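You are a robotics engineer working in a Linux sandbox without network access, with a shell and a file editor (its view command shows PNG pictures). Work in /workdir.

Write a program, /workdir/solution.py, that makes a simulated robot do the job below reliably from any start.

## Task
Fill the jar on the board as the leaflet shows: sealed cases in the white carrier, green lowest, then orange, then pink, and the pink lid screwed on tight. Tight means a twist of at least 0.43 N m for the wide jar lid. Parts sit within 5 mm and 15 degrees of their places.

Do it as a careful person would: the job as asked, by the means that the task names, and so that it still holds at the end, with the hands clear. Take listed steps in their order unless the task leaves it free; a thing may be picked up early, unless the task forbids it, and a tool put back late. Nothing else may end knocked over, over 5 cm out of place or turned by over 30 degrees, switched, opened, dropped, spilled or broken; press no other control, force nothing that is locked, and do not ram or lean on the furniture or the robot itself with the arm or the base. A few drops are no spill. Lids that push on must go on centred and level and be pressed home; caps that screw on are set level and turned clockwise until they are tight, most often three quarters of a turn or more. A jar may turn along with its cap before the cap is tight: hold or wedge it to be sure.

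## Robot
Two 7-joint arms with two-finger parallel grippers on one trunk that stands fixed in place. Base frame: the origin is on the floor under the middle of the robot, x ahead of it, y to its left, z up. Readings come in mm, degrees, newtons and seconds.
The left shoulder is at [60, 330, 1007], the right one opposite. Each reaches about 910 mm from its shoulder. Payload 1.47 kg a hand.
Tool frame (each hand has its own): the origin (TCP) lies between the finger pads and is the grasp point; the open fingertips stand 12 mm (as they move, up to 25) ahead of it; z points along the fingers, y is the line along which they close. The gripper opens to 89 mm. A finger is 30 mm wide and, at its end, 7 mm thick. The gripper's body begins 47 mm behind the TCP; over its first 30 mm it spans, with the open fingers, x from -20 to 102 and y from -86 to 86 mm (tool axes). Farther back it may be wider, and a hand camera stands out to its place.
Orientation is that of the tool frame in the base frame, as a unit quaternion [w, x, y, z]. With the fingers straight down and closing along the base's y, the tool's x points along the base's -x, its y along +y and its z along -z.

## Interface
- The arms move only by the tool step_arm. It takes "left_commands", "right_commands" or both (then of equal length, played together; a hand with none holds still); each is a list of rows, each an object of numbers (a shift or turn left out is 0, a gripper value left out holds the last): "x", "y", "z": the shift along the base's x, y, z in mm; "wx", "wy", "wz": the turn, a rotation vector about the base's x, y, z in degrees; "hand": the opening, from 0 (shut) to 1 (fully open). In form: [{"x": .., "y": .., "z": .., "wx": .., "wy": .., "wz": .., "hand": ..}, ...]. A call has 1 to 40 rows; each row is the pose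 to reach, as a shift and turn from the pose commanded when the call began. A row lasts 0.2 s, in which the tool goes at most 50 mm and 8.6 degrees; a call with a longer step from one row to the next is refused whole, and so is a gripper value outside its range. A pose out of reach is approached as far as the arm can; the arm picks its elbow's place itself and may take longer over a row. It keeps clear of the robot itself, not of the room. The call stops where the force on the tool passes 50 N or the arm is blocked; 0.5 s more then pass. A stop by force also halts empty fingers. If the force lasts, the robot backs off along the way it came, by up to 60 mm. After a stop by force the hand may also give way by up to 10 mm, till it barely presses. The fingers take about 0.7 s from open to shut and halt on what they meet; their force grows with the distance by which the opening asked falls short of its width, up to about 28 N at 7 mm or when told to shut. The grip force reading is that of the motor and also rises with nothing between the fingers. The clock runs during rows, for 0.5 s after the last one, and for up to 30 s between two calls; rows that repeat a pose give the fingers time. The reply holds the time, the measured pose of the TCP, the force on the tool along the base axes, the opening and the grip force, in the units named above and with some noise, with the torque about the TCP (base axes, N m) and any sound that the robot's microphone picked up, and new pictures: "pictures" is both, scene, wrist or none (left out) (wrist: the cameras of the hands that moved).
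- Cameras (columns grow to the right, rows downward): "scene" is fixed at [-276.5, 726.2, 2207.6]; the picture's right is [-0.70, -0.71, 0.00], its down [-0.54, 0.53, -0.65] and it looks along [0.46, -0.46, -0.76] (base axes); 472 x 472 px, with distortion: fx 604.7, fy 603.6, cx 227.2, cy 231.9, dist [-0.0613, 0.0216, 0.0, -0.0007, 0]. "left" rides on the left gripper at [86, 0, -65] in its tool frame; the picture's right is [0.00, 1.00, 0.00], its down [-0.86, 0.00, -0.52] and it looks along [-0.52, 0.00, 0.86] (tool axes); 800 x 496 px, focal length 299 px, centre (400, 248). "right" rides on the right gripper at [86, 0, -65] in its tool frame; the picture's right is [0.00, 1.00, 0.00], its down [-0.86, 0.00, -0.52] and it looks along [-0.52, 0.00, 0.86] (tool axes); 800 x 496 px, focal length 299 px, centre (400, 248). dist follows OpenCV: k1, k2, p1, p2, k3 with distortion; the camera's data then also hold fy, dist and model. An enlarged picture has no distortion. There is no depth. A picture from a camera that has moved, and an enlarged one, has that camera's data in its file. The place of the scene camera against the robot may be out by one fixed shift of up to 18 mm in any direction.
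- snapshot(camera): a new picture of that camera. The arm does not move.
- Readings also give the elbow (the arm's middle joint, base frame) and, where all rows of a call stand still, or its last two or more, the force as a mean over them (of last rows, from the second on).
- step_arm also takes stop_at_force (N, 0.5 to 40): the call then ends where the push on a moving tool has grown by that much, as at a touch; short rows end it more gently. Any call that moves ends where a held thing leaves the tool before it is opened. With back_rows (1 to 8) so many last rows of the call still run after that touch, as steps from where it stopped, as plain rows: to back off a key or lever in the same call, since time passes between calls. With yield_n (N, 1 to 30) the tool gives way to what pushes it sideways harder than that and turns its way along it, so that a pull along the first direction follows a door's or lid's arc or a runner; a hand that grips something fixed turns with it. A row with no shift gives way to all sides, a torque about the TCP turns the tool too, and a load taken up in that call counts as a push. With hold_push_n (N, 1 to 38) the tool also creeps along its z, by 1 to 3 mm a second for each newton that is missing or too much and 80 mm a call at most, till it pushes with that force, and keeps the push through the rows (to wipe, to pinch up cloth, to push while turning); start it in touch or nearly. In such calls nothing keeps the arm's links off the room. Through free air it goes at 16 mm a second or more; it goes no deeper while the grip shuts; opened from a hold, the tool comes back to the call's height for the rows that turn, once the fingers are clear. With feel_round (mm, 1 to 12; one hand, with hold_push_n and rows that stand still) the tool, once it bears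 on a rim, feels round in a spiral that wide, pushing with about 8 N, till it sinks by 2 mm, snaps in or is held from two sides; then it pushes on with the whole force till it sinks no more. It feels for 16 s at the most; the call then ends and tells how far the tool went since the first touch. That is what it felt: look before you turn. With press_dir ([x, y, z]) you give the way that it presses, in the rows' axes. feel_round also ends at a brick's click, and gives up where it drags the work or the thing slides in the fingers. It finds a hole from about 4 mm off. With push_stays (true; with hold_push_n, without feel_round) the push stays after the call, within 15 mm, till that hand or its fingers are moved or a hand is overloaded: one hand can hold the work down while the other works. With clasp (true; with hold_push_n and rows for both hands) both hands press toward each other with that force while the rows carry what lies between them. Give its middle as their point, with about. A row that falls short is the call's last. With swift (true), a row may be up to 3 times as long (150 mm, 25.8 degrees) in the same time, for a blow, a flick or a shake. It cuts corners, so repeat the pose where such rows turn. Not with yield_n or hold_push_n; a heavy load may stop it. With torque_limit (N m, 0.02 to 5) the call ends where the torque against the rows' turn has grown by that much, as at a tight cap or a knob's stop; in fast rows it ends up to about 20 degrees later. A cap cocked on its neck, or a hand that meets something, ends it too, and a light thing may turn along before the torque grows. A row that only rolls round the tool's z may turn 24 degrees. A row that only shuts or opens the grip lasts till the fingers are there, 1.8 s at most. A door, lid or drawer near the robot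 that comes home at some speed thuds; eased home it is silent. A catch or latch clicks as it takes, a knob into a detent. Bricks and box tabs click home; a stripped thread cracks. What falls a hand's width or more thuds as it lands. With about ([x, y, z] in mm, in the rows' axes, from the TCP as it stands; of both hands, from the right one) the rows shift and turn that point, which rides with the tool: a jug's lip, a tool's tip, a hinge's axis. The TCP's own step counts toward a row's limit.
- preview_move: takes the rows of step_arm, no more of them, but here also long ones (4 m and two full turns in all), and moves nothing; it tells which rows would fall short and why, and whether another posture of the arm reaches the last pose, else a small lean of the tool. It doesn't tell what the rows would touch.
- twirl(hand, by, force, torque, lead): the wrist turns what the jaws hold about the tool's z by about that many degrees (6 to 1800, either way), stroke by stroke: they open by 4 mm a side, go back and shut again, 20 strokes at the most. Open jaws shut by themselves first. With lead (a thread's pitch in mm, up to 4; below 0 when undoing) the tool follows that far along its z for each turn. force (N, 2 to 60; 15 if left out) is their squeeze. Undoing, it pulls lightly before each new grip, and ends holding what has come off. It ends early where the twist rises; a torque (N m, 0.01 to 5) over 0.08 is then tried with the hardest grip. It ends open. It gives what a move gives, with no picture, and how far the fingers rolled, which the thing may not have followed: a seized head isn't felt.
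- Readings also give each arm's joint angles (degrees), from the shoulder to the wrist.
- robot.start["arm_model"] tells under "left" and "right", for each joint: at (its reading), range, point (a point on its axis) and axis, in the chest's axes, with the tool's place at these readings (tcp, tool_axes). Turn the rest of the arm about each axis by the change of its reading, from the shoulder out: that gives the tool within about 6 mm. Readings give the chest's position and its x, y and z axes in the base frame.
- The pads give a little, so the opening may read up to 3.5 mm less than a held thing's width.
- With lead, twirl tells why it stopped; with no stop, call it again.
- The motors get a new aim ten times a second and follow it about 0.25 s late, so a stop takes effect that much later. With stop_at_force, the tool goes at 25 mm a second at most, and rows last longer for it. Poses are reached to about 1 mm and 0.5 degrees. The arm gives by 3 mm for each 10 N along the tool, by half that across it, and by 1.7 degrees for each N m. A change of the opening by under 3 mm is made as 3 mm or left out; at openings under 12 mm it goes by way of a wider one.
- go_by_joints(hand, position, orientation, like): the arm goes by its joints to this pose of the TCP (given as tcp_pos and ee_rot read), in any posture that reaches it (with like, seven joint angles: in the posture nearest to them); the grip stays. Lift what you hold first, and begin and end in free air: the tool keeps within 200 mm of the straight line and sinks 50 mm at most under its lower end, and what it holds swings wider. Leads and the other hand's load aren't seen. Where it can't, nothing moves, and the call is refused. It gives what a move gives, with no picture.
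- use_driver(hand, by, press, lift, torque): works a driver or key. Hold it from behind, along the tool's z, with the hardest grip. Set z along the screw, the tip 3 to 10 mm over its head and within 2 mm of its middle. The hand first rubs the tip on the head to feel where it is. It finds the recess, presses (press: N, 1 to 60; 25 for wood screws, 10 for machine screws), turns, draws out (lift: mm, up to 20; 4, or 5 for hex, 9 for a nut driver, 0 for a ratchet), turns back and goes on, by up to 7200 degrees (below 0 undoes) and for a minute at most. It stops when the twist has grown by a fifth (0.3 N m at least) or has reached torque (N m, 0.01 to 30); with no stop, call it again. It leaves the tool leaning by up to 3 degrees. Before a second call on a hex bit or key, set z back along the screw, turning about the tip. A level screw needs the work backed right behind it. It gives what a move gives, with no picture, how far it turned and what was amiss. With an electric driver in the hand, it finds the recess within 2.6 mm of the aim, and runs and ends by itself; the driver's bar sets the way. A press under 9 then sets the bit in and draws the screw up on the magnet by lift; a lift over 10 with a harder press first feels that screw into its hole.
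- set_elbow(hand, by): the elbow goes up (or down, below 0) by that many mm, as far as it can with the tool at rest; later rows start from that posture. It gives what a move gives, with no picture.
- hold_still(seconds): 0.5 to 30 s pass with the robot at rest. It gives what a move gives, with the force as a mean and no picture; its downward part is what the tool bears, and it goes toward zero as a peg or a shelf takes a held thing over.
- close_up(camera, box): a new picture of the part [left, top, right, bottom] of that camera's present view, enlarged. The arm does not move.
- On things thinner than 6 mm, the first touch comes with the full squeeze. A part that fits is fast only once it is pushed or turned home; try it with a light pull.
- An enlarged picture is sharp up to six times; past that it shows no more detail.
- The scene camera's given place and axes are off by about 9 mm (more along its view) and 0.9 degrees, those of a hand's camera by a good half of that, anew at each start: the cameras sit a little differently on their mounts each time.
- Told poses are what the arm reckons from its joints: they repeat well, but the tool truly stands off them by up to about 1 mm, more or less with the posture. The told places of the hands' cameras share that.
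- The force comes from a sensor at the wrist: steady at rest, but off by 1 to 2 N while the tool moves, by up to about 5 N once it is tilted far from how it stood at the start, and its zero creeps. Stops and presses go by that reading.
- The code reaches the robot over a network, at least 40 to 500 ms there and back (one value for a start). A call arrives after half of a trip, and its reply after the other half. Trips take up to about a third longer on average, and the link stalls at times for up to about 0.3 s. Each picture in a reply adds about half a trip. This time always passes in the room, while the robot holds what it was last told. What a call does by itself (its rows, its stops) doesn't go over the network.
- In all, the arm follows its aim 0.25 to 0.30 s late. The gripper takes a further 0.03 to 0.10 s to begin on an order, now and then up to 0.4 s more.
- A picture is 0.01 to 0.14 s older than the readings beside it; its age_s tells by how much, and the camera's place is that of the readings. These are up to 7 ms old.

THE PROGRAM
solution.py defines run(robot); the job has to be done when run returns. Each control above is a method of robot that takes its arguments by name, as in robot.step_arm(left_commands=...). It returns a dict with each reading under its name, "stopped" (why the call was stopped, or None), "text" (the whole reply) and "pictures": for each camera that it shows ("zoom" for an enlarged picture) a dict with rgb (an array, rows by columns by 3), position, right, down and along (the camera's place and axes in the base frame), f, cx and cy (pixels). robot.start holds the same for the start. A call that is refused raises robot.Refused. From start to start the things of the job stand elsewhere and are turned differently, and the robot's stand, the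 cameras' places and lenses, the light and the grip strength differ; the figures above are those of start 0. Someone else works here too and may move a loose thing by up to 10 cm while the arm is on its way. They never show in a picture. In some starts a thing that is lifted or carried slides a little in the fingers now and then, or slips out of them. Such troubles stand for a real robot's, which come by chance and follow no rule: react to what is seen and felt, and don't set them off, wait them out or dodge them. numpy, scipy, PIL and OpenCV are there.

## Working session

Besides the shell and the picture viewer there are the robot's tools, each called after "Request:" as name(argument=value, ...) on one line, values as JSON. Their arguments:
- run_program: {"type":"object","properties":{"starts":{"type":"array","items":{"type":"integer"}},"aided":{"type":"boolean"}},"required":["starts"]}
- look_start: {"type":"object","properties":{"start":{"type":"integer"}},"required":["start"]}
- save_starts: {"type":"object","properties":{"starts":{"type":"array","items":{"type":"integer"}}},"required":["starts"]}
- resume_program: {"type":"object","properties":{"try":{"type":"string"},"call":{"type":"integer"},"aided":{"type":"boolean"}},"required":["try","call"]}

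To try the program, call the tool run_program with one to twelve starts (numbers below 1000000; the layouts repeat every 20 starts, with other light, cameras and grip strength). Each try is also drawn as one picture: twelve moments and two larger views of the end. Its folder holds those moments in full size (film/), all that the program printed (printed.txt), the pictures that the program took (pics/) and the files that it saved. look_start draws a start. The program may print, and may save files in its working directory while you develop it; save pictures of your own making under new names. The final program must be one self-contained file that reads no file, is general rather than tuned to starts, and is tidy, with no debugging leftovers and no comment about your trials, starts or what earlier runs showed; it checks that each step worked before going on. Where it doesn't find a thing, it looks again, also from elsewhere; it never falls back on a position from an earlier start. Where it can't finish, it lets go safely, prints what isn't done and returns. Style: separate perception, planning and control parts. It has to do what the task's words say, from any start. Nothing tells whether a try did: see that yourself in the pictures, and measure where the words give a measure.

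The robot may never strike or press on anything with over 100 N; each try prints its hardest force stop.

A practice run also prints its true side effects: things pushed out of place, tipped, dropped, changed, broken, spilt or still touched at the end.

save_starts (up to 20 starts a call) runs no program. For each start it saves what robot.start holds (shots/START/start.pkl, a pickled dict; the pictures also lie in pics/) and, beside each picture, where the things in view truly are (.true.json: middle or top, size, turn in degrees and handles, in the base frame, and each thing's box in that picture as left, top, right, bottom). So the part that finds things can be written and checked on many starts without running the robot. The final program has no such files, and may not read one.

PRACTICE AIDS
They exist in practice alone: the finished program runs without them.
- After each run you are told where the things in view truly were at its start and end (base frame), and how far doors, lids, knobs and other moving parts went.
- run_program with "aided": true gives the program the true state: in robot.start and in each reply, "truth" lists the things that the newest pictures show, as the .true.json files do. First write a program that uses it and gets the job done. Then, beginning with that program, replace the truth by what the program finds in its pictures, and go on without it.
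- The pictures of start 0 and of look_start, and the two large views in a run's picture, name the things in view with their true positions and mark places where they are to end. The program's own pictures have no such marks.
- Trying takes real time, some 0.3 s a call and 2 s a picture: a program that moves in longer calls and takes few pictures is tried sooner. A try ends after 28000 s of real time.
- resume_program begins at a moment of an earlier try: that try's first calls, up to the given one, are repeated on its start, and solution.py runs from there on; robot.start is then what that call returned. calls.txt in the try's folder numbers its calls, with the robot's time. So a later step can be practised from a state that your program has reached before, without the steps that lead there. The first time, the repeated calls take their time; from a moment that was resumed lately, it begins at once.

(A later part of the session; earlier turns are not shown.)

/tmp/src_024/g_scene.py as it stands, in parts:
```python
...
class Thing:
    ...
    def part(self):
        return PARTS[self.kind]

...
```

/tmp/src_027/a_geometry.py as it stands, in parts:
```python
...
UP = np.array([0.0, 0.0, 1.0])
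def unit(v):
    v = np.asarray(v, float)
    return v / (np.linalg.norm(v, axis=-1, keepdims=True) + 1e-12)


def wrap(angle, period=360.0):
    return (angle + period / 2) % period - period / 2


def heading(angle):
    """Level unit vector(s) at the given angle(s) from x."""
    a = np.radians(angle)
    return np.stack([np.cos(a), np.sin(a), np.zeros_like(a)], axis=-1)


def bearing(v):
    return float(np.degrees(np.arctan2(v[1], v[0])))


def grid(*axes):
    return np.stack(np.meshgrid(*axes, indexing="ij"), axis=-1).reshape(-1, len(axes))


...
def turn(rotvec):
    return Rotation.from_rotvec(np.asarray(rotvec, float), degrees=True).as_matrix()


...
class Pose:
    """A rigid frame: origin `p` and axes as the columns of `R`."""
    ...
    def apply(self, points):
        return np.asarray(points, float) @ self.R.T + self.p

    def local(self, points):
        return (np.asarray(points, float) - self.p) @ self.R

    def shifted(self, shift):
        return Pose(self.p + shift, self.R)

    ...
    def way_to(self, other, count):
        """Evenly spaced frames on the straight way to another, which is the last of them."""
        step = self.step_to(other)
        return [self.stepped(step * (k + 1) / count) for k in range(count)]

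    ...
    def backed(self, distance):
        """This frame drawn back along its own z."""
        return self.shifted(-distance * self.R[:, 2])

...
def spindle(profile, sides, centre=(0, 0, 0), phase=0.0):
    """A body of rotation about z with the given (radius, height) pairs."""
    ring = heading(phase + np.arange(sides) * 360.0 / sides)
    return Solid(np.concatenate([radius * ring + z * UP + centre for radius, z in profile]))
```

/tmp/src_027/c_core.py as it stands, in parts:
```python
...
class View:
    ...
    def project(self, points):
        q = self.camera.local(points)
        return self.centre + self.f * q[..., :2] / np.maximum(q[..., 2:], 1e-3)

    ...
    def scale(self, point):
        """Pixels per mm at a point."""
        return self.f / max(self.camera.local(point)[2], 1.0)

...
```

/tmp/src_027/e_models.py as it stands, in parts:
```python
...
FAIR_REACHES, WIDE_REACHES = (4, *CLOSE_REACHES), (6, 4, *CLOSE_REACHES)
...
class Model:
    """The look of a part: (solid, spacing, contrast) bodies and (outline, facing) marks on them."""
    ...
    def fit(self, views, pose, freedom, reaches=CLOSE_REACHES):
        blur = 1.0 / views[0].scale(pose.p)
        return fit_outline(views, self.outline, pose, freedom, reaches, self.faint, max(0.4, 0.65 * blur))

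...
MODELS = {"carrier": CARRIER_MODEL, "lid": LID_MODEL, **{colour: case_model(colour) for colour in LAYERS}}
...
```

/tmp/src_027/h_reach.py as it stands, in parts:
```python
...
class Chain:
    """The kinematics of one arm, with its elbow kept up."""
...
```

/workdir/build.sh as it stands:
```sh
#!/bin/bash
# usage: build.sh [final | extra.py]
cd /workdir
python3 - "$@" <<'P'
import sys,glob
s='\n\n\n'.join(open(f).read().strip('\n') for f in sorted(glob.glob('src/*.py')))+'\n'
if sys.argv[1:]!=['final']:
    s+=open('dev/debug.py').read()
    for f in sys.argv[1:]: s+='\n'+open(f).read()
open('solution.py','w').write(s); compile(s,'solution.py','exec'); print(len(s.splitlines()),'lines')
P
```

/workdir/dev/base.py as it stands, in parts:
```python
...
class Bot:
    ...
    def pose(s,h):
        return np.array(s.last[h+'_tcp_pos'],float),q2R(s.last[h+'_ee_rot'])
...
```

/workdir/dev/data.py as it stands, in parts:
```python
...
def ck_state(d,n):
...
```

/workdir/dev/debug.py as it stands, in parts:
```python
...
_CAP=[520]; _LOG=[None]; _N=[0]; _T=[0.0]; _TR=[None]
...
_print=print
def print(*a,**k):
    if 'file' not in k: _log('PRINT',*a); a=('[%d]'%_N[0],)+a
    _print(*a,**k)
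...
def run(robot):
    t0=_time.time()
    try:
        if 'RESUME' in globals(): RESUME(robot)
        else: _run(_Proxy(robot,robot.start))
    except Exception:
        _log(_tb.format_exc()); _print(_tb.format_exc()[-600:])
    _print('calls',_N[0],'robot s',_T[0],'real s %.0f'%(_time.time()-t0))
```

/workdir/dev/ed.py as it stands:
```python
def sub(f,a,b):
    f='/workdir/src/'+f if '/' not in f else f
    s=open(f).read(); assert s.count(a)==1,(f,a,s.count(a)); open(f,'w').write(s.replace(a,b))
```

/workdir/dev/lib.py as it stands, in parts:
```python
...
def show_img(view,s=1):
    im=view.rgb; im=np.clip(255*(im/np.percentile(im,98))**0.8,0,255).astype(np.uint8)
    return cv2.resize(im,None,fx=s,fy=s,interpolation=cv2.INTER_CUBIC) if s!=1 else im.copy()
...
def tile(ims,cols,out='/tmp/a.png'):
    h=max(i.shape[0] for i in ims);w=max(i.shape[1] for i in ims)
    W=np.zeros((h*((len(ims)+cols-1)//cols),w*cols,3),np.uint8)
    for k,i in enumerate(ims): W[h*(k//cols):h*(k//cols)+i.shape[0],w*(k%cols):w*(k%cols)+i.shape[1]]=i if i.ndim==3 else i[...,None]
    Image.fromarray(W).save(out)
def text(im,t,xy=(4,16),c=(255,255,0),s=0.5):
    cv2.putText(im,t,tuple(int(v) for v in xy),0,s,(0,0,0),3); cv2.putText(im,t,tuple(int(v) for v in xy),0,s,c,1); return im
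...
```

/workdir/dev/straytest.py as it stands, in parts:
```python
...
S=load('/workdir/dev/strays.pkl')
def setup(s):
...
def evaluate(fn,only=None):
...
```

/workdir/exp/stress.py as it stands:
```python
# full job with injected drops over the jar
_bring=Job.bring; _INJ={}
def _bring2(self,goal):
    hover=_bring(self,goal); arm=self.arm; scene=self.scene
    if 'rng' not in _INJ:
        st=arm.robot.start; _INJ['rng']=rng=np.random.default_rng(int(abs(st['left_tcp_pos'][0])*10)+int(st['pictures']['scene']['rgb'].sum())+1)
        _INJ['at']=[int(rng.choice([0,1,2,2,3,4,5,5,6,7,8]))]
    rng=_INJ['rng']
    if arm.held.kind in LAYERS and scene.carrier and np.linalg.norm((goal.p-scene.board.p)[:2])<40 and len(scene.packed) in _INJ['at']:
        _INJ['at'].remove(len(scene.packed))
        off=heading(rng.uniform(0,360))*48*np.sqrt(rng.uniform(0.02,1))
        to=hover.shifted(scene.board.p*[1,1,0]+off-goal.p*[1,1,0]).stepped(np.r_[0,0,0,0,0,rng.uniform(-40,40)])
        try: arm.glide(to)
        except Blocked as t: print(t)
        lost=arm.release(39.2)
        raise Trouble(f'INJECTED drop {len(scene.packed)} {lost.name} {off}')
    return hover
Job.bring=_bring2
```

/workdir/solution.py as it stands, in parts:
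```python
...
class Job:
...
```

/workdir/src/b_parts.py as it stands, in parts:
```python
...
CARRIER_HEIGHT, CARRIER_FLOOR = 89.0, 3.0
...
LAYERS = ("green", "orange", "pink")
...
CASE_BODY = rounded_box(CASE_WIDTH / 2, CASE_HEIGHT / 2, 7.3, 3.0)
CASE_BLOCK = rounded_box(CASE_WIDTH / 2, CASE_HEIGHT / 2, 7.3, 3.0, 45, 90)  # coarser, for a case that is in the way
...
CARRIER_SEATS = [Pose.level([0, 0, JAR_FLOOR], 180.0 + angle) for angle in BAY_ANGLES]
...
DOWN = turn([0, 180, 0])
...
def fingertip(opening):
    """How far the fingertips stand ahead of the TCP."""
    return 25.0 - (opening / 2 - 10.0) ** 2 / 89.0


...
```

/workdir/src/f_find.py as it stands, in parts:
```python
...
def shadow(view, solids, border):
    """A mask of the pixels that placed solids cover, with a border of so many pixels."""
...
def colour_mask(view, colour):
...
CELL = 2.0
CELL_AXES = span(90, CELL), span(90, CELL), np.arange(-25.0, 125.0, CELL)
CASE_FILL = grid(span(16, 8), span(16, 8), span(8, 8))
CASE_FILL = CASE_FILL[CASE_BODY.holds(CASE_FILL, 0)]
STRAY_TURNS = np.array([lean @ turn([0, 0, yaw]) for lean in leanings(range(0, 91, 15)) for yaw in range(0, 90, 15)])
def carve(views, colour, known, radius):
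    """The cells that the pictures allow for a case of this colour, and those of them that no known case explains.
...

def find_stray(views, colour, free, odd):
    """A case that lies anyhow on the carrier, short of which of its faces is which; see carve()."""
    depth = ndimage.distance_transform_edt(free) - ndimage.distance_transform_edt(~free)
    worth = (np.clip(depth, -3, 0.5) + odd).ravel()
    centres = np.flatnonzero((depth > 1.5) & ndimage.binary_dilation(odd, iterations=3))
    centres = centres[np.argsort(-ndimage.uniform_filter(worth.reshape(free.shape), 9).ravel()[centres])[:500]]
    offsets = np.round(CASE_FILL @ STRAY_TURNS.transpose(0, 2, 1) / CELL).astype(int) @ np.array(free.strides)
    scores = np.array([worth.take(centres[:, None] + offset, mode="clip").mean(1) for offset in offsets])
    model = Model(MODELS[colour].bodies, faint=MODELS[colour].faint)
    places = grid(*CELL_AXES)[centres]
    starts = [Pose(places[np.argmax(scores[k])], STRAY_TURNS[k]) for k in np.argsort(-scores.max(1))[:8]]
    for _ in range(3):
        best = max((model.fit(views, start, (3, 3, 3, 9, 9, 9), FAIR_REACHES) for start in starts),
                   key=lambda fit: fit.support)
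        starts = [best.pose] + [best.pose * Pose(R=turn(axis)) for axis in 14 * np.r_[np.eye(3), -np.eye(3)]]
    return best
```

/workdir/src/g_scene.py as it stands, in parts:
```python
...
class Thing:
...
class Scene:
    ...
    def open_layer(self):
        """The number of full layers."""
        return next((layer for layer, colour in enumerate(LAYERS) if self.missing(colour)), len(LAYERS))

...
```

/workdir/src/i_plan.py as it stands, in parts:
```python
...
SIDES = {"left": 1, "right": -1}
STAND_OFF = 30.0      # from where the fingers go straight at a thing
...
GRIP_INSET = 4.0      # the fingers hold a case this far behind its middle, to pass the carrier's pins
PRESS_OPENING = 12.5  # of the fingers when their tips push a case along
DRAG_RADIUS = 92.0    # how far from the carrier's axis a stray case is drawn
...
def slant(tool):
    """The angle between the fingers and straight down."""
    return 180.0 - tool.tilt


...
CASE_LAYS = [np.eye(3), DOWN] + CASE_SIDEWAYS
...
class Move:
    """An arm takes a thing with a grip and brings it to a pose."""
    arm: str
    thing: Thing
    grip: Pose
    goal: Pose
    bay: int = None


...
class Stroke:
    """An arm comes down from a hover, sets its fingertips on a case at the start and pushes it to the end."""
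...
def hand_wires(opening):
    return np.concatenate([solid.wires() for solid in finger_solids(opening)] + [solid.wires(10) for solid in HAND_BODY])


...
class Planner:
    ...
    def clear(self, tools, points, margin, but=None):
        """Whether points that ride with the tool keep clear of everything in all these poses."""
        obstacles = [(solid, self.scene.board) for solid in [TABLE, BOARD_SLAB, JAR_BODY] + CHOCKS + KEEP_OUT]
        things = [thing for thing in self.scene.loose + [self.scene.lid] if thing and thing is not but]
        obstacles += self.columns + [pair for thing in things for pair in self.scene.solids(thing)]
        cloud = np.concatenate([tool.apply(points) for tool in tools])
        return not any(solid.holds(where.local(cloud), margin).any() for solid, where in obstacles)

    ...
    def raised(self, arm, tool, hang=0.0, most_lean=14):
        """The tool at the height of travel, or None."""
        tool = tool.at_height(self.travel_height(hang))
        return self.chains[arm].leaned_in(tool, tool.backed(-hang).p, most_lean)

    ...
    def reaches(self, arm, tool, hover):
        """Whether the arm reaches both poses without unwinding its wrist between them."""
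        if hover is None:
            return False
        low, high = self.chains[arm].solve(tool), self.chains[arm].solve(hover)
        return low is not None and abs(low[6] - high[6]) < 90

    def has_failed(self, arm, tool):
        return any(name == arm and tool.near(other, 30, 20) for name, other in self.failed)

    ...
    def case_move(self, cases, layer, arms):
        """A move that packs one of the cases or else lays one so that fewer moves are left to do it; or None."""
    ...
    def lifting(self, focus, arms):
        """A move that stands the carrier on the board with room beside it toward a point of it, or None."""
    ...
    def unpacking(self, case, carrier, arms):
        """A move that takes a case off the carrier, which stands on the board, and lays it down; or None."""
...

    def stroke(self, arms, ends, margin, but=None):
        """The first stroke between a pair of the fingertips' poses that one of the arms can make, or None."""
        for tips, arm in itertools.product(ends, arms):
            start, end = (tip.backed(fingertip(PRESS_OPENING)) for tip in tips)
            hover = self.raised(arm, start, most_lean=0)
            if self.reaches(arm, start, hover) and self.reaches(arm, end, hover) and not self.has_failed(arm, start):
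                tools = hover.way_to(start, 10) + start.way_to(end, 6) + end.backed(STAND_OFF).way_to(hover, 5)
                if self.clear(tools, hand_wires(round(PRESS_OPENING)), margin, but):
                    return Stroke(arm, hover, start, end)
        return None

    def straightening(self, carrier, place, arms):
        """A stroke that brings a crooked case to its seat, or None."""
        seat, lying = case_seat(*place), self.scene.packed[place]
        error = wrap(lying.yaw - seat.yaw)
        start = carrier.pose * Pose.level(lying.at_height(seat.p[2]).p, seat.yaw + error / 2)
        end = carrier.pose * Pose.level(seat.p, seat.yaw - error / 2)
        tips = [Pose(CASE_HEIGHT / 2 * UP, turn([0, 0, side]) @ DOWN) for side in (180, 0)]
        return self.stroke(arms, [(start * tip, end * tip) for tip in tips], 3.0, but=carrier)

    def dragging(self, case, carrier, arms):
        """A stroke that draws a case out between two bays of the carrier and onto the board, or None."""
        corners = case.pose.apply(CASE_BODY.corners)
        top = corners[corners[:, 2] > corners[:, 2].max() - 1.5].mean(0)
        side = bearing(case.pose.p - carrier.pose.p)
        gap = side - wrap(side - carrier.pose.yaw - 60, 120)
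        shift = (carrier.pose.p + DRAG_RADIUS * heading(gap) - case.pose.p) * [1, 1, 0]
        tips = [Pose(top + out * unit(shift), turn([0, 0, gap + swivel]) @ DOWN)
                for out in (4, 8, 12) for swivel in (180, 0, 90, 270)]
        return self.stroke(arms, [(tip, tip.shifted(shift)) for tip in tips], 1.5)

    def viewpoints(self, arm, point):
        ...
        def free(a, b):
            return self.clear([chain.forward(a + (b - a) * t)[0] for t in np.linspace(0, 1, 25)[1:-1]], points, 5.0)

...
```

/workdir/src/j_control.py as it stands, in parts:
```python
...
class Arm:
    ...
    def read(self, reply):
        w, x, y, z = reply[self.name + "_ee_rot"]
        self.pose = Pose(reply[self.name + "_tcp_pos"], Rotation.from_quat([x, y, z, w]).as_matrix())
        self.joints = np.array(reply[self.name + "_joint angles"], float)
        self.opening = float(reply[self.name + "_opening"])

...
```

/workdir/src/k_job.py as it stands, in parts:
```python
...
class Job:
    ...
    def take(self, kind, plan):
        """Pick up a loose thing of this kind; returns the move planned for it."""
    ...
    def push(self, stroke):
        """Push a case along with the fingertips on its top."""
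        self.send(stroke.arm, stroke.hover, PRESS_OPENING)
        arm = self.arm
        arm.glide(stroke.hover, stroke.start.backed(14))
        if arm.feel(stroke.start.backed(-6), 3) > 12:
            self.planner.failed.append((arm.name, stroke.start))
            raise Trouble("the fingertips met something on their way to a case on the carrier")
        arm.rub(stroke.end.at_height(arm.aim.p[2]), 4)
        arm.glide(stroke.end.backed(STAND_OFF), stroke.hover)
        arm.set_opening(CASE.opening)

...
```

```bash
cd /workdir; cat > /tmp/t.py <<'E'
exec(open('/workdir/dev/straytest.py').read().split("if __name__")[0])
STRAY_TILTS=np.degrees(np.arccos(np.clip(STRAY_TURNS[:,2,2],-1,1)))
def fs2(views, colour, free, odd, known):
    depth = ndimage.distance_transform_edt(free) - ndimage.distance_transform_edt(~free)
    worth = (np.clip(depth, -3, 0.5) + odd).ravel()
    centres = np.flatnonzero((depth > 1.5) & ndimage.binary_dilation(odd, iterations=3))
    centres = centres[np.argsort(-ndimage.uniform_filter(worth.reshape(free.shape), 9).ravel()[centres])[:900]]
    offsets = np.round(CASE_FILL @ STRAY_TURNS.transpose(0, 2, 1) / CELL).astype(int) @ np.array(free.strides)
    scores = np.array([worth.take(centres[:, None] + offset, mode="clip").mean(1) for offset in offsets])
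    model = Model(MODELS[colour].bodies, faint=MODELS[colour].faint)
    places = grid(*CELL_AXES)[centres]
    order=np.argsort(-scores.max(1))
    ks=[k for lo,hi in((-1,10),(10,35),(35,65),(65,80),(80,91)) for k in [k for k in order if lo<STRAY_TILTS[k]<hi][:3]]
    starts = [Pose(places[np.argmax(scores[k])], STRAY_TURNS[k]) for k in ks]
    masks=[colour_mask(v,colour).astype(np.uint8) for v in views]
    rest=[m&~shadow(v,[(CASE_BLOCK,p) for p in known],1.5*v.scale(30*UP)) for v,m in zip(views,masks)]
    def merit(fit):
        P=fit.pose.apply(CASE_FILL); d=ndimage.map_coordinates(depth,((P-[a[0] for a in CELL_AXES])/CELL).T,order=1)
        cov=sum((r&shadow(v,[(CASE_BLOCK,fit.pose)],1.0*v.scale(30*UP))).sum() for v,r in zip(views,rest))/max(1,sum((r&shadow(v,[(spindle([(30,-20),(30,20)],12),Pose(places[0]))],1)).sum() for v,r in zip(views,rest)))
        fit.info='sup %.2f out %.2f cov %.2f'%(fit.support,np.clip(d,-3,0).mean(),cov)
        return fit.support+WD*np.clip(d,-3,0).mean()+WC*cov
    fits=sorted((model.fit(views, start, (3, 3, 3, 9, 9, 9), FAIR_REACHES) for start in starts),key=merit,reverse=True)
    if VERB:
        for f in fits[:6]: print('    ',f.pose.p,'%.0f'%f.pose.tilt,f.info)
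    best=fits[0]
    for _ in range(2):
        starts = [best.pose] + [best.pose * Pose(R=turn(axis)) for axis in 14 * np.r_[np.eye(3), -np.eye(3)]]
        best = max((model.fit(views, start, (3, 3, 3, 9, 9, 9), FAIR_REACHES) for start in starts),key=merit)
    return best
WD,WC,VERB=0.5,1.0,1
evaluate(fs2,[9,11,20,21,27,29])
ims=[]
for i in (9,11,20,27,29):
    car,views,known=setup(S[i]); t=min(S[i]['truth'],key=lambda t:-np.linalg.norm(t[0][2]))
    for v in views:
        c=v.project(30*UP); h=int(75*v.scale(30*UP)); im=show_img(v)[max(0,int(c[1]-h)):int(c[1]+h),max(0,int(c[0]-h)):int(c[0]+h)]
        ims.append(text(cv2.resize(im,(250,250),interpolation=cv2.INTER_AREA),str(i)))
tile(ims,4)
E
python3 /tmp/t.py
```

```text
     [-24.93 -12.66  19.51] 61 sup 0.22 out -0.26 cov 0.87
     [-24.73 -12.63  16.47] 26 sup 0.19 out -0.36 cov 0.93
     [-27.92 -14.62  19.57] 68 sup 0.21 out -0.24 cov 0.85
     [-24.67 -13.33  17.59] 34 sup 0.19 out -0.38 cov 0.93
     [-25.23 -15.02  17.45] 74 sup 0.18 out -0.18 cov 0.84
     [-24.16 -12.37  18.76] 32 sup 0.17 out -0.42 cov 0.94
9 623 113 g 2 vol 1.59 truth [-25. -15.  22.] 48 err 2.6 tilt 53 sup 0.24  7s
     [-17.05  20.96  44.84] 33 sup 0.70 out -0.11 cov 1.00
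     [-17.08  20.95  44.72] 33 sup 0.70 out -0.12 cov 1.00
     [-16.56  20.96  42.06] 34 sup 0.33 out -0.12 cov 0.97
     [-17.19  20.63  42.63] 5 sup 0.29 out -0.28 cov 0.98
     [-16.9   19.02  45.24] 3 sup 0.28 out -0.29 cov 0.99
     [-17.52  22.1   43.13] 55 sup 0.27 out -0.12 cov 0.90
11 623 199 o 4 vol 2.39 truth [-16.  20.  44.] 30 err 1.6 tilt 33 sup 0.71  7s
     [ 20.52 -28.51  15.75] 2 sup 0.67 out -0.43 cov 1.00
     [ 20.17 -28.59  15.61] 40 sup 0.38 out -0.33 cov 0.97
     [ 21.02 -28.22  16.4 ] 30 sup 0.37 out -0.38 cov 0.98
     [ 20.55 -27.94  15.62] 58 sup 0.30 out -0.34 cov 0.91
     [ 21.39 -27.26  16.42] 73 sup 0.25 out -0.28 cov 0.86
     [ 23.38 -29.13  17.84] 56 sup 0.25 out -0.38 cov 0.88
20 626 178 o 3 vol 1.34 truth [ 21. -29.  16.] 2 err 0.5 tilt 1 sup 0.72  6s
     [ 20.91 -29.32  17.75] 56 sup 0.31 out -0.28 cov 0.91
     [ 19.6  -29.51  15.13] 16 sup 0.32 out -0.41 cov 0.94
     [ 20.61 -30.26  19.42] 53 sup 0.32 out -0.35 cov 0.87
     [ 21.76 -28.65  18.68] 71 sup 0.25 out -0.26 cov 0.85
     [ 20.73 -29.42  18.82] 77 sup 0.24 out -0.27 cov 0.84
     [ 19.6  -29.46  17.08] 58 sup 0.23 out -0.33 cov 0.88
21 626 237 o 3 vol 1.43 truth [ 21. -30.  18.] 5 err 1.4 tilt 32 sup 0.44 BAD 6s
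     [25.14 26.77 11.77] 1 sup 0.67 out -0.19 cov 1.00
     [25.14 26.72 11.85] 1 sup 0.66 out -0.19 cov 1.00
     [25.1  26.64 11.97] 0 sup 0.62 out -0.17 cov 1.00
     [23.45 26.18 16.9 ] 31 sup 0.28 out -0.23 cov 0.99
     [23.35 23.94 11.13] 4 sup 0.20 out -0.24 cov 0.92
     [21.38 27.69 19.58] 73 sup 0.18 out -0.17 cov 0.91
27 628 112 g 2 vol 1.89 truth [25. 27. 12.] 0 err 0.6 tilt 2 sup 0.67  6s
     [13.3  28.8  26.87] 78 sup 0.19 out -0.46 cov 0.98
     [12.4  29.33 29.03] 91 sup 0.13 out -0.53 cov 0.96
     [12.82 27.11 29.37] 67 sup 0.15 out -0.50 cov 0.91
     [13.36 25.44 32.11] 92 sup 0.15 out -0.52 cov 0.90
     [12.01 28.14 28.86] 2 sup 0.13 out -0.73 cov 0.99
     [13.05 28.24 28.8 ] 30 sup 0.09 out -0.68 cov 0.99
29 629 112 g 2 vol 0.81 truth [13. 32. 20.] 90 err 2.8 tilt 76 sup 0.29 BAD 6s
4 of 6
```

View /tmp/a.png

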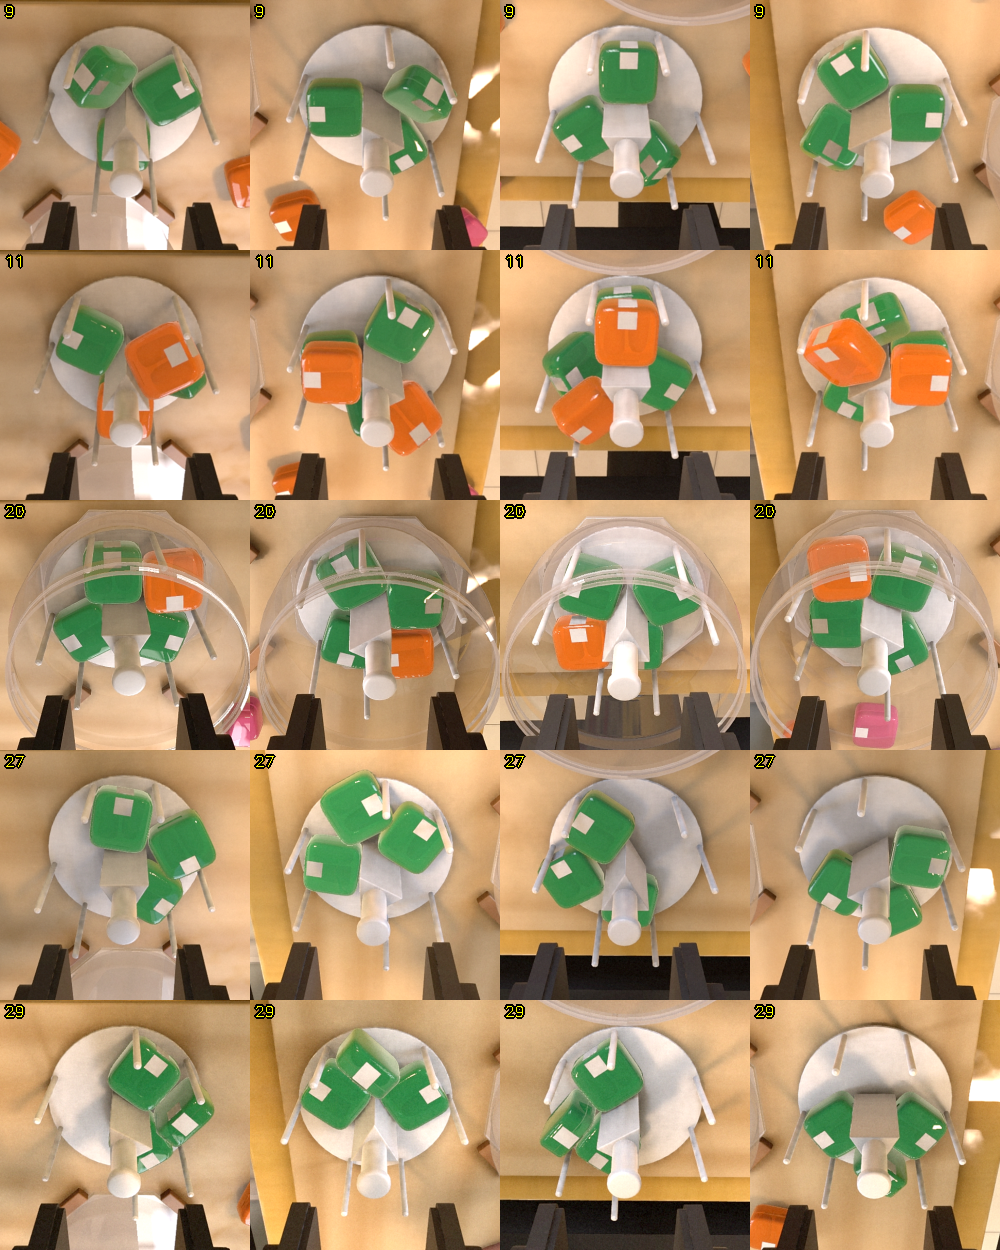

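```bash
cd /workdir; cat > /tmp/e.py <<'E'
s=open('/workdir/src/f_find.py').read()
a=s.index('def find_stray(')
s=s[:a]+'''def stray_guesses(free, odd):
    """Poses in which a case fills the cells best, for each steepness, each also let down to the carrier's floor."""
    depth = ndimage.distance_transform_edt(free) - ndimage.distance_transform_edt(~free)
    worth = np.clip(depth, -3, 0.5) + odd
    centres = np.flatnonzero((depth > 1.5) & ndimage.binary_dilation(odd, iterations=3))
    centres = centres[np.argsort(-ndimage.uniform_filter(worth, 9).take(centres))[:900]]
    offsets = np.round(CASE_FILL @ STRAY_TURNS.transpose(0, 2, 1) / CELL).astype(int) @ np.array(free.strides)
    scores = np.array([worth.take(centres[:, None] + offset, mode="clip").mean(1) for offset in offsets])
    places = grid(*CELL_AXES)[centres[scores.argmax(1)]]
    poses = [Pose(places[k], STRAY_TURNS[k]) for k in np.argsort(-scores.max(1))]
    for low, high in itertools.pairwise((-1, 10, 35, 50, 80, 91)):
        for pose in [pose for pose in poses if low < pose.tilt < high][:4]:
            yield pose
            gap = pose.apply(CASE_BODY.corners)[:, 2].min() - CARRIER_FLOOR
            if 2 < abs(gap) < 12:
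                yield pose.shifted(-gap * UP)


def find_stray(views, colour, free, odd):
    """A case that lies anyhow on the carrier, short of which of its faces is which; see carve()."""
    model = Model(MODELS[colour].bodies, faint=MODELS[colour].faint)
    starts, best = list(stray_guesses(free, odd)), []
    for _ in range(4):
        fits = [model.fit(views, start, (3, 3, 3, 9, 9, 9), FAIR_REACHES) for start in starts]
        best = sorted(best + fits, key=lambda fit: -fit.support)[:2]
        if best[1].support > 0.5:
            break
        starts = [fit.pose * Pose(R=turn(axis)) for fit in best for axis in 14 * np.r_[np.eye(3), -np.eye(3)]]
    return best[0]
'''
open('/workdir/src/f_find.py','w').write(s)
E
python3 /tmp/e.py; python3 --version; python3 dev/straytest.py | awk '{print}' | grep -E "BAD|of|^(9|11|20|27|29) "
```

```text
Python 3.13.15
9 623 113 g 2 vol 1.59 truth [-25. -15.  22.] 48 err 1.4 tilt 50 sup 0.53  8s
11 623 199 o 4 vol 2.39 truth [-16.  20.  44.] 30 err 1.6 tilt 33 sup 0.70  5s
20 626 178 o 3 vol 1.34 truth [ 21. -29.  16.] 2 err 0.5 tilt 1 sup 0.71  7s
27 628 112 g 2 vol 1.89 truth [25. 27. 12.] 0 err 0.6 tilt 1 sup 0.67  8s
29 629 112 g 2 vol 0.81 truth [13. 32. 20.] 90 err 1.8 tilt 89 sup 0.36  14s
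19 of 19
```

```bash
cd /workdir; cat > /tmp/t.py <<'E'
exec(open('/workdir/dev/straytest.py').read().split("if __name__")[0])
def planner_for(d,n):
    cks=sorted(int(os.path.basename(f)[:-4]) for f in glob.glob(d+'/ck/*.pkl'))
    sc,arms,st=ck_state(d,max(c for c in cks if c<=n)); start=st['start']
    chest=Pose(start['chest position'],np.transpose(start['chest axes']))
    return sc,Planner(sc,{k:Chain(start['arm_model'][k],chest) for k in SIDES})
for i,s in enumerate(S):
    if s['injar'] or not s['truth'] or i in(21,24,25): continue
    car,views,known=setup(s); sc,pl=planner_for(s['d'],s['n'])
    sc.packed={k:Pose(*v) for k,v in s['packed'].items()}; sc.loose=[t for t in sc.loose if t.kind!='carrier']+[car]; sc.carrier=None
    free,odd=carve(views,s['colour'],known,73); f=find_stray(views,s['colour'],free,odd)
    case=Thing(s['colour'],car.pose*f.pose); t0=time.time()
    k=pl.dragging(case,car,['left','right']); t1=time.time(); m=pl.unpacking(case,car,['left','right']); t2=time.time()
    sc.loose.remove(car); sc.carrier=Thing('carrier',sc.board*CARRIER_SEATS[0]); L=pl.lifting(f.pose.p,['left','right']); t3=time.time()
    print(i,s['d'][-3:],len(sc.packed),'side %.0f tilt %.0f'%(wrap(bearing(f.pose.p),120),f.pose.tilt),'drag',k and (k.arm,car.pose.local(k.start.p).round().tolist()),'%.1fs'%(t1-t0),'pinch',m and (m.thing.part.width,round(slant(m.thing.pose*m.grip))),'%.1fs'%(t2-t1),'lift',L and sc.board.local(L.goal.apply(92*unit(f.pose.p*[1,1,0]))).round()[:2],'%.1fs'%(t3-t2))
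# relaying
for d,n in(('/workdir/runs/027_start622',237),('/workdir/runs/027_start629',155)):
    sc,pl=planner_for(d,n-3); layer=sc.open_layer()
    for p in ([334.7,-119.3],[sc.board.p[0]+40,200],[sc.board.p[0]-30,sc.board.p[1]+85]):
      for R in CASE_LAYS[1:4]:
        out=[]
        for yaw in (0,90,180,270):
            Rr=turn([0,0,yaw+5])@R; c=Thing(LAYERS[layer],Pose([*p,sc.board.p[2]-(CASE_BODY.corners@Rr.T)[:,2].min()],Rr))
            sc.loose=[t for t in sc.loose if t.kind!=c.kind and np.linalg.norm(t.pose.p-c.pose.p)>t.part.radius+30]+[c]
            t0=time.time(); m=pl.case_move([c],layer,['left','right']); out.append('%s %.0fs'%(m and round(m.goal.tilt),time.time()-t0))
        print(d[-3:],np.round(p),round(c.pose.tilt),out)
E
timeout 560 python3 /tmp/t.py
```

```text
1 602 5 side 57 tilt 90 drag ('left', [-42.0, -4.0, 62.0]) 1.8s pinch (34.7, 4) 1.8s lift [-137.  -92.] 0.5s
3 620 7 side 45 tilt 90 drag None 1.8s pinch None 1.8s lift [-156.  -89.] 0.4s
5 621 4 side 46 tilt 88 drag ('left', [-35.0, 6.0, 61.0]) 0.1s pinch (18.2, 3) 2.3s lift [-155.  -89.] 0.6s
7 622 5 side 50 tilt 89 drag ('left', [-46.0, 8.0, 62.0]) 1.2s pinch (34.7, 39) 3.6s lift [-148.  -91.] 0.4s
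9 623 2 side -31 tilt 50 drag None 2.4s pinch (34.7, 10) 3.1s lift [-131.  112.] 0.6s
11 623 4 side 9 tilt 33 drag ('left', [-20.0, 32.0, 87.0]) 0.1s pinch (34.7, 33) 2.7s lift [-146.   91.] 0.4s
12 623 3 side -42 tilt 50 drag None 1.9s pinch (34.7, 10) 3.0s lift [-161.   88.] 0.4s
14 623 3 side -26 tilt 91 drag None 2.2s pinch (34.7, 1) 1.7s lift [-138.   92.] 0.5s
16 624 1 side -23 tilt 51 drag None 1.9s pinch (34.7, 1) 1.8s lift [-145.   91.] 0.3s
18 625 8 side 58 tilt 91 drag ('right', [21.0, -44.0, 63.0]) 0.6s pinch (34.7, 3) 1.8s lift [-129.   92.] 0.4s
20 626 3 side -54 tilt 1 drag ('right', [21.0, -33.0, 49.0]) 0.1s pinch None 1.3s lift [-140.   92.] 0.4s
23 627 8 side -48 tilt 91 drag None 1.7s pinch None 1.5s lift [-151.   90.] 0.4s
27 628 2 side 47 tilt 1 drag None 1.5s pinch None 1.9s lift [-159.   88.] 0.3s
29 629 2 side -55 tilt 89 drag ('left', [18.0, 33.0, 63.0]) 0.1s pinch (34.7, 2) 1.1s lift [-141.   92.] 0.3s
32 630 0 side 19 tilt 49 drag None 1.4s pinch (34.7, 1) 1.4s lift [-162.   87.] 0.3s
34 631 6 side 59 tilt 90 drag ('left', [24.0, 37.0, 62.0]) 0.1s pinch None 6.5s lift [-132.   92.] 0.3s
622 [ 335. -119.] 180 ['90 1s', '90 1s', '90 1s', '90 1s']
622 [ 335. -119.] 90 ['0 1s', '90 1s', '90 1s', '0 1s']
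622 [ 335. -119.] 90 ['90 1s', '90 1s', '0 1s', '0 1s']
622 [477. 200.] 180 ['90 1s', '90 1s', '90 1s', '90 1s']
622 [477. 200.] 90 ['0 1s', '90 1s', '0 1s', '0 1s']
622 [477. 200.] 90 ['90 2s', '0 1s', '0 1s', '0 1s']
622 [407.  45.] 180 ['90 1s', '90 1s', '90 1s', '90 1s']
622 [407.  45.] 90 ['90 1s', 'None 0s', '0 1s', 'None 0s']
622 [407.  45.] 90 ['None 0s', '0 1s', 'None 0s', '90 1s']Traceback (most recent call last):
  File "/tmp/t.py", line 25, in <module>
    t0=time.time(); m=pl.case_move([c],layer,['left','right']); out.append('%s %.0fs'%(m and round(m.goal.tilt),time.time()-t0))
                      ~~~~~~~~~~~~^^^^^^^^^^^^^^^^^^^^^^^^^^^^
  File "/workdir/src/i_plan.py", line 229, in case_move
    if not any(self.can_fill(arm, grip, self.scene.seat(layer, bay))
           ~~~^^^^^^^^^^^^^^^^^^^^^^^^^^^^^^^^^^^^^^^^^^^^^^^^^^^^^^
               for arm, grip, bay in itertools.product(arms, BAY_GRIPS, bays)):
               ^^^^^^^^^^^^^^^^^^^^^^^^^^^^^^^^^^^^^^^^^^^^^^^^^^^^^^^^^^^^^^^
  File "/workdir/src/i_plan.py", line 229, in <genexpr>
    if not any(self.can_fill(arm, grip, self.scene.seat(layer, bay))
                                        ~~~~~~~~~~~~~~~^^^^^^^^^^^^
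  File "/workdir/src/g_scene.py", line 77, in seat
    return self.carrier.pose * case_seat(layer, bay)
           ^^^^^^^^^^^^^^^^^
AttributeError: 'NoneType' object has no attribute 'pose'
```

```bash
cd /workdir; cat > /tmp/e.py <<'E'
exec(open('/workdir/dev/ed.py').read())
sub('i_plan.py','''    def stroke(self, arms, ends, margin, but=None):
        """The first stroke between a pair of the fingertips' poses that one of the arms can make, or None."""
        for tips, arm in itertools.product(ends, arms):
            start, end = (tip.backed(fingertip(PRESS_OPENING)) for tip in tips)
            hover = self.raised(arm, start, most_lean=0)
            if self.reaches(arm, start, hover) and self.reaches(arm, end, hover) and not self.has_failed(arm, start):
                tools = hover.way_to(start, 10) + start.way_to(end, 6) + end.backed(STAND_OFF).way_to(hover, 5)
                if self.clear(tools, hand_wires(round(PRESS_OPENING)), margin, but):
                    return Stroke(arm, hover, start, end)
        return None
''','''    def stroke(self, arms, opening, ends, margin, but=None):
        """The first stroke between a pair of the fingertips' poses that one of the arms can make, or None."""
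        for tips, arm in itertools.product(ends, arms):
            start, end = (tip.backed(fingertip(opening)) for tip in tips)
            if self.has_failed(arm, start) or not self.clear([start], hand_wires(opening), margin, but):
                continue
            hover = self.raised(arm, start, most_lean=0)
            if self.reaches(arm, start, hover) and self.reaches(arm, end, hover):
                tools = hover.way_to(start, 10) + start.way_to(end, 8) + end.backed(STAND_OFF).way_to(hover, 5)
                if self.clear(tools, hand_wires(opening), margin, but):
                    return Stroke(arm, opening, hover, start, end)
        return None
''')
sub('i_plan.py','''self.stroke(arms, [(start * tip''','''self.stroke(arms, PRESS_OPENING, [(start * tip''')
sub('i_plan.py','''        tips = [Pose(top + out * unit(shift), turn([0, 0, gap + swivel]) @ DOWN)
                for out in (4, 8, 12) for swivel in (180, 0, 90, 270)]
        return self.stroke(arms, [(tip, tip.shifted(shift)) for tip in tips], 1.5)
''','''        aside = np.clip((carrier.pose.p - top) @ heading(gap + 90), -12, 12) * heading(gap + 90)
        tips = [Pose(top + out * heading(gap) + share * aside, turn([0, 0, gap + swivel]) @ DOWN)
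                for out in (4, 8, 12) for share in (0.3, 1) for swivel in (180, 0, 90, 270)]
        ends = [(tip, tip.shifted(shift)) for tip in tips]
        return self.stroke(arms, 0, ends, 2.5) or self.stroke(arms, 0, ends, 0.5)
''')
sub('i_plan.py','''    arm: str
    hover: Pose
''','''    arm: str
    opening: float
    hover: Pose
''')
sub('i_plan.py','''PRESS_OPENING = 12.5  # of the fingers when their tips push a case along''','''PRESS_OPENING = 12.5  # of the fingers when their tips turn a case''')
sub('k_job.py','stroke.hover, PRESS_OPENING)','stroke.hover, stroke.opening)')
E
python3 /tmp/e.py; sed -i 's/^# relaying/sys.exit()/; s/i in(21,24,25)/i not in (1,3,7,18,23,27,34)/' /tmp/t.py; timeout 560 python3 /tmp/t.py
```

```text
1 602 5 side 57 tilt 90 drag ('left', [-42.0, -2.0, 61.0]) 0.2s pinch (34.7, 4) 1.3s lift [-137.  -92.] 0.3s
3 620 7 side 45 tilt 90 drag ('left', [-42.0, 4.0, 62.0]) 0.1s pinch None 1.5s lift [-156.  -89.] 0.3s
7 622 5 side 50 tilt 89 drag ('left', [-42.0, 6.0, 61.0]) 0.1s pinch (34.7, 39) 3.0s lift [-148.  -91.] 0.4s
18 625 8 side 58 tilt 91 drag ('left', [20.0, -40.0, 62.0]) 0.1s pinch (34.7, 3) 1.7s lift [-129.   92.] 0.4s
23 627 8 side -48 tilt 91 drag ('left', [22.0, -38.0, 62.0]) 0.1s pinch None 1.3s lift [-151.   90.] 0.4s
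27 628 2 side 47 tilt 1 drag ('right', [21.0, 36.0, 44.0]) 0.2s pinch None 1.9s lift [-159.   88.] 0.4s
34 631 6 side 59 tilt 90 drag ('left', [23.0, 37.0, 61.0]) 0.1s pinch None 9.1s lift [-132.   92.] 0.5s
```

```bash
cd /workdir; cat >> exp/stress.py <<'E'
_att=Job.attempt
def _att2(self,step):
    _att(self,step)
    if 'rng' in _INJ and not _INJ['at']:
        if 'n' not in _INJ: _INJ['n']=len(self.scene.packed) if step.__name__=='pack_case' else 0; _CAP[0]=_N[0]+200
        elif len(self.scene.packed)>_INJ['n'] and self.scene.carrier and self.scene.stray is None and not self.troubled: print('RECOVERED'); raise SystemExit
Job.attempt=_att2
_run0=run
def run(robot):
    try: _run0(robot)
    except SystemExit: _print('calls',_N[0])
E
sed -i 's/\[0,1,2,2,3,4,5,5,6,7,8\]/[0,1,2,2,3,3,4,5,5,6,7]/' exp/stress.py; sed -i 's/_print(_tb.format_exc()\[-600:\])/_print(_tb.format_exc()[-200:])/' dev/debug.py; ./build.sh exp/stress.py; python3 -m pyflakes solution.py 2>/dev/null | head
```

```text
2449 lines
```

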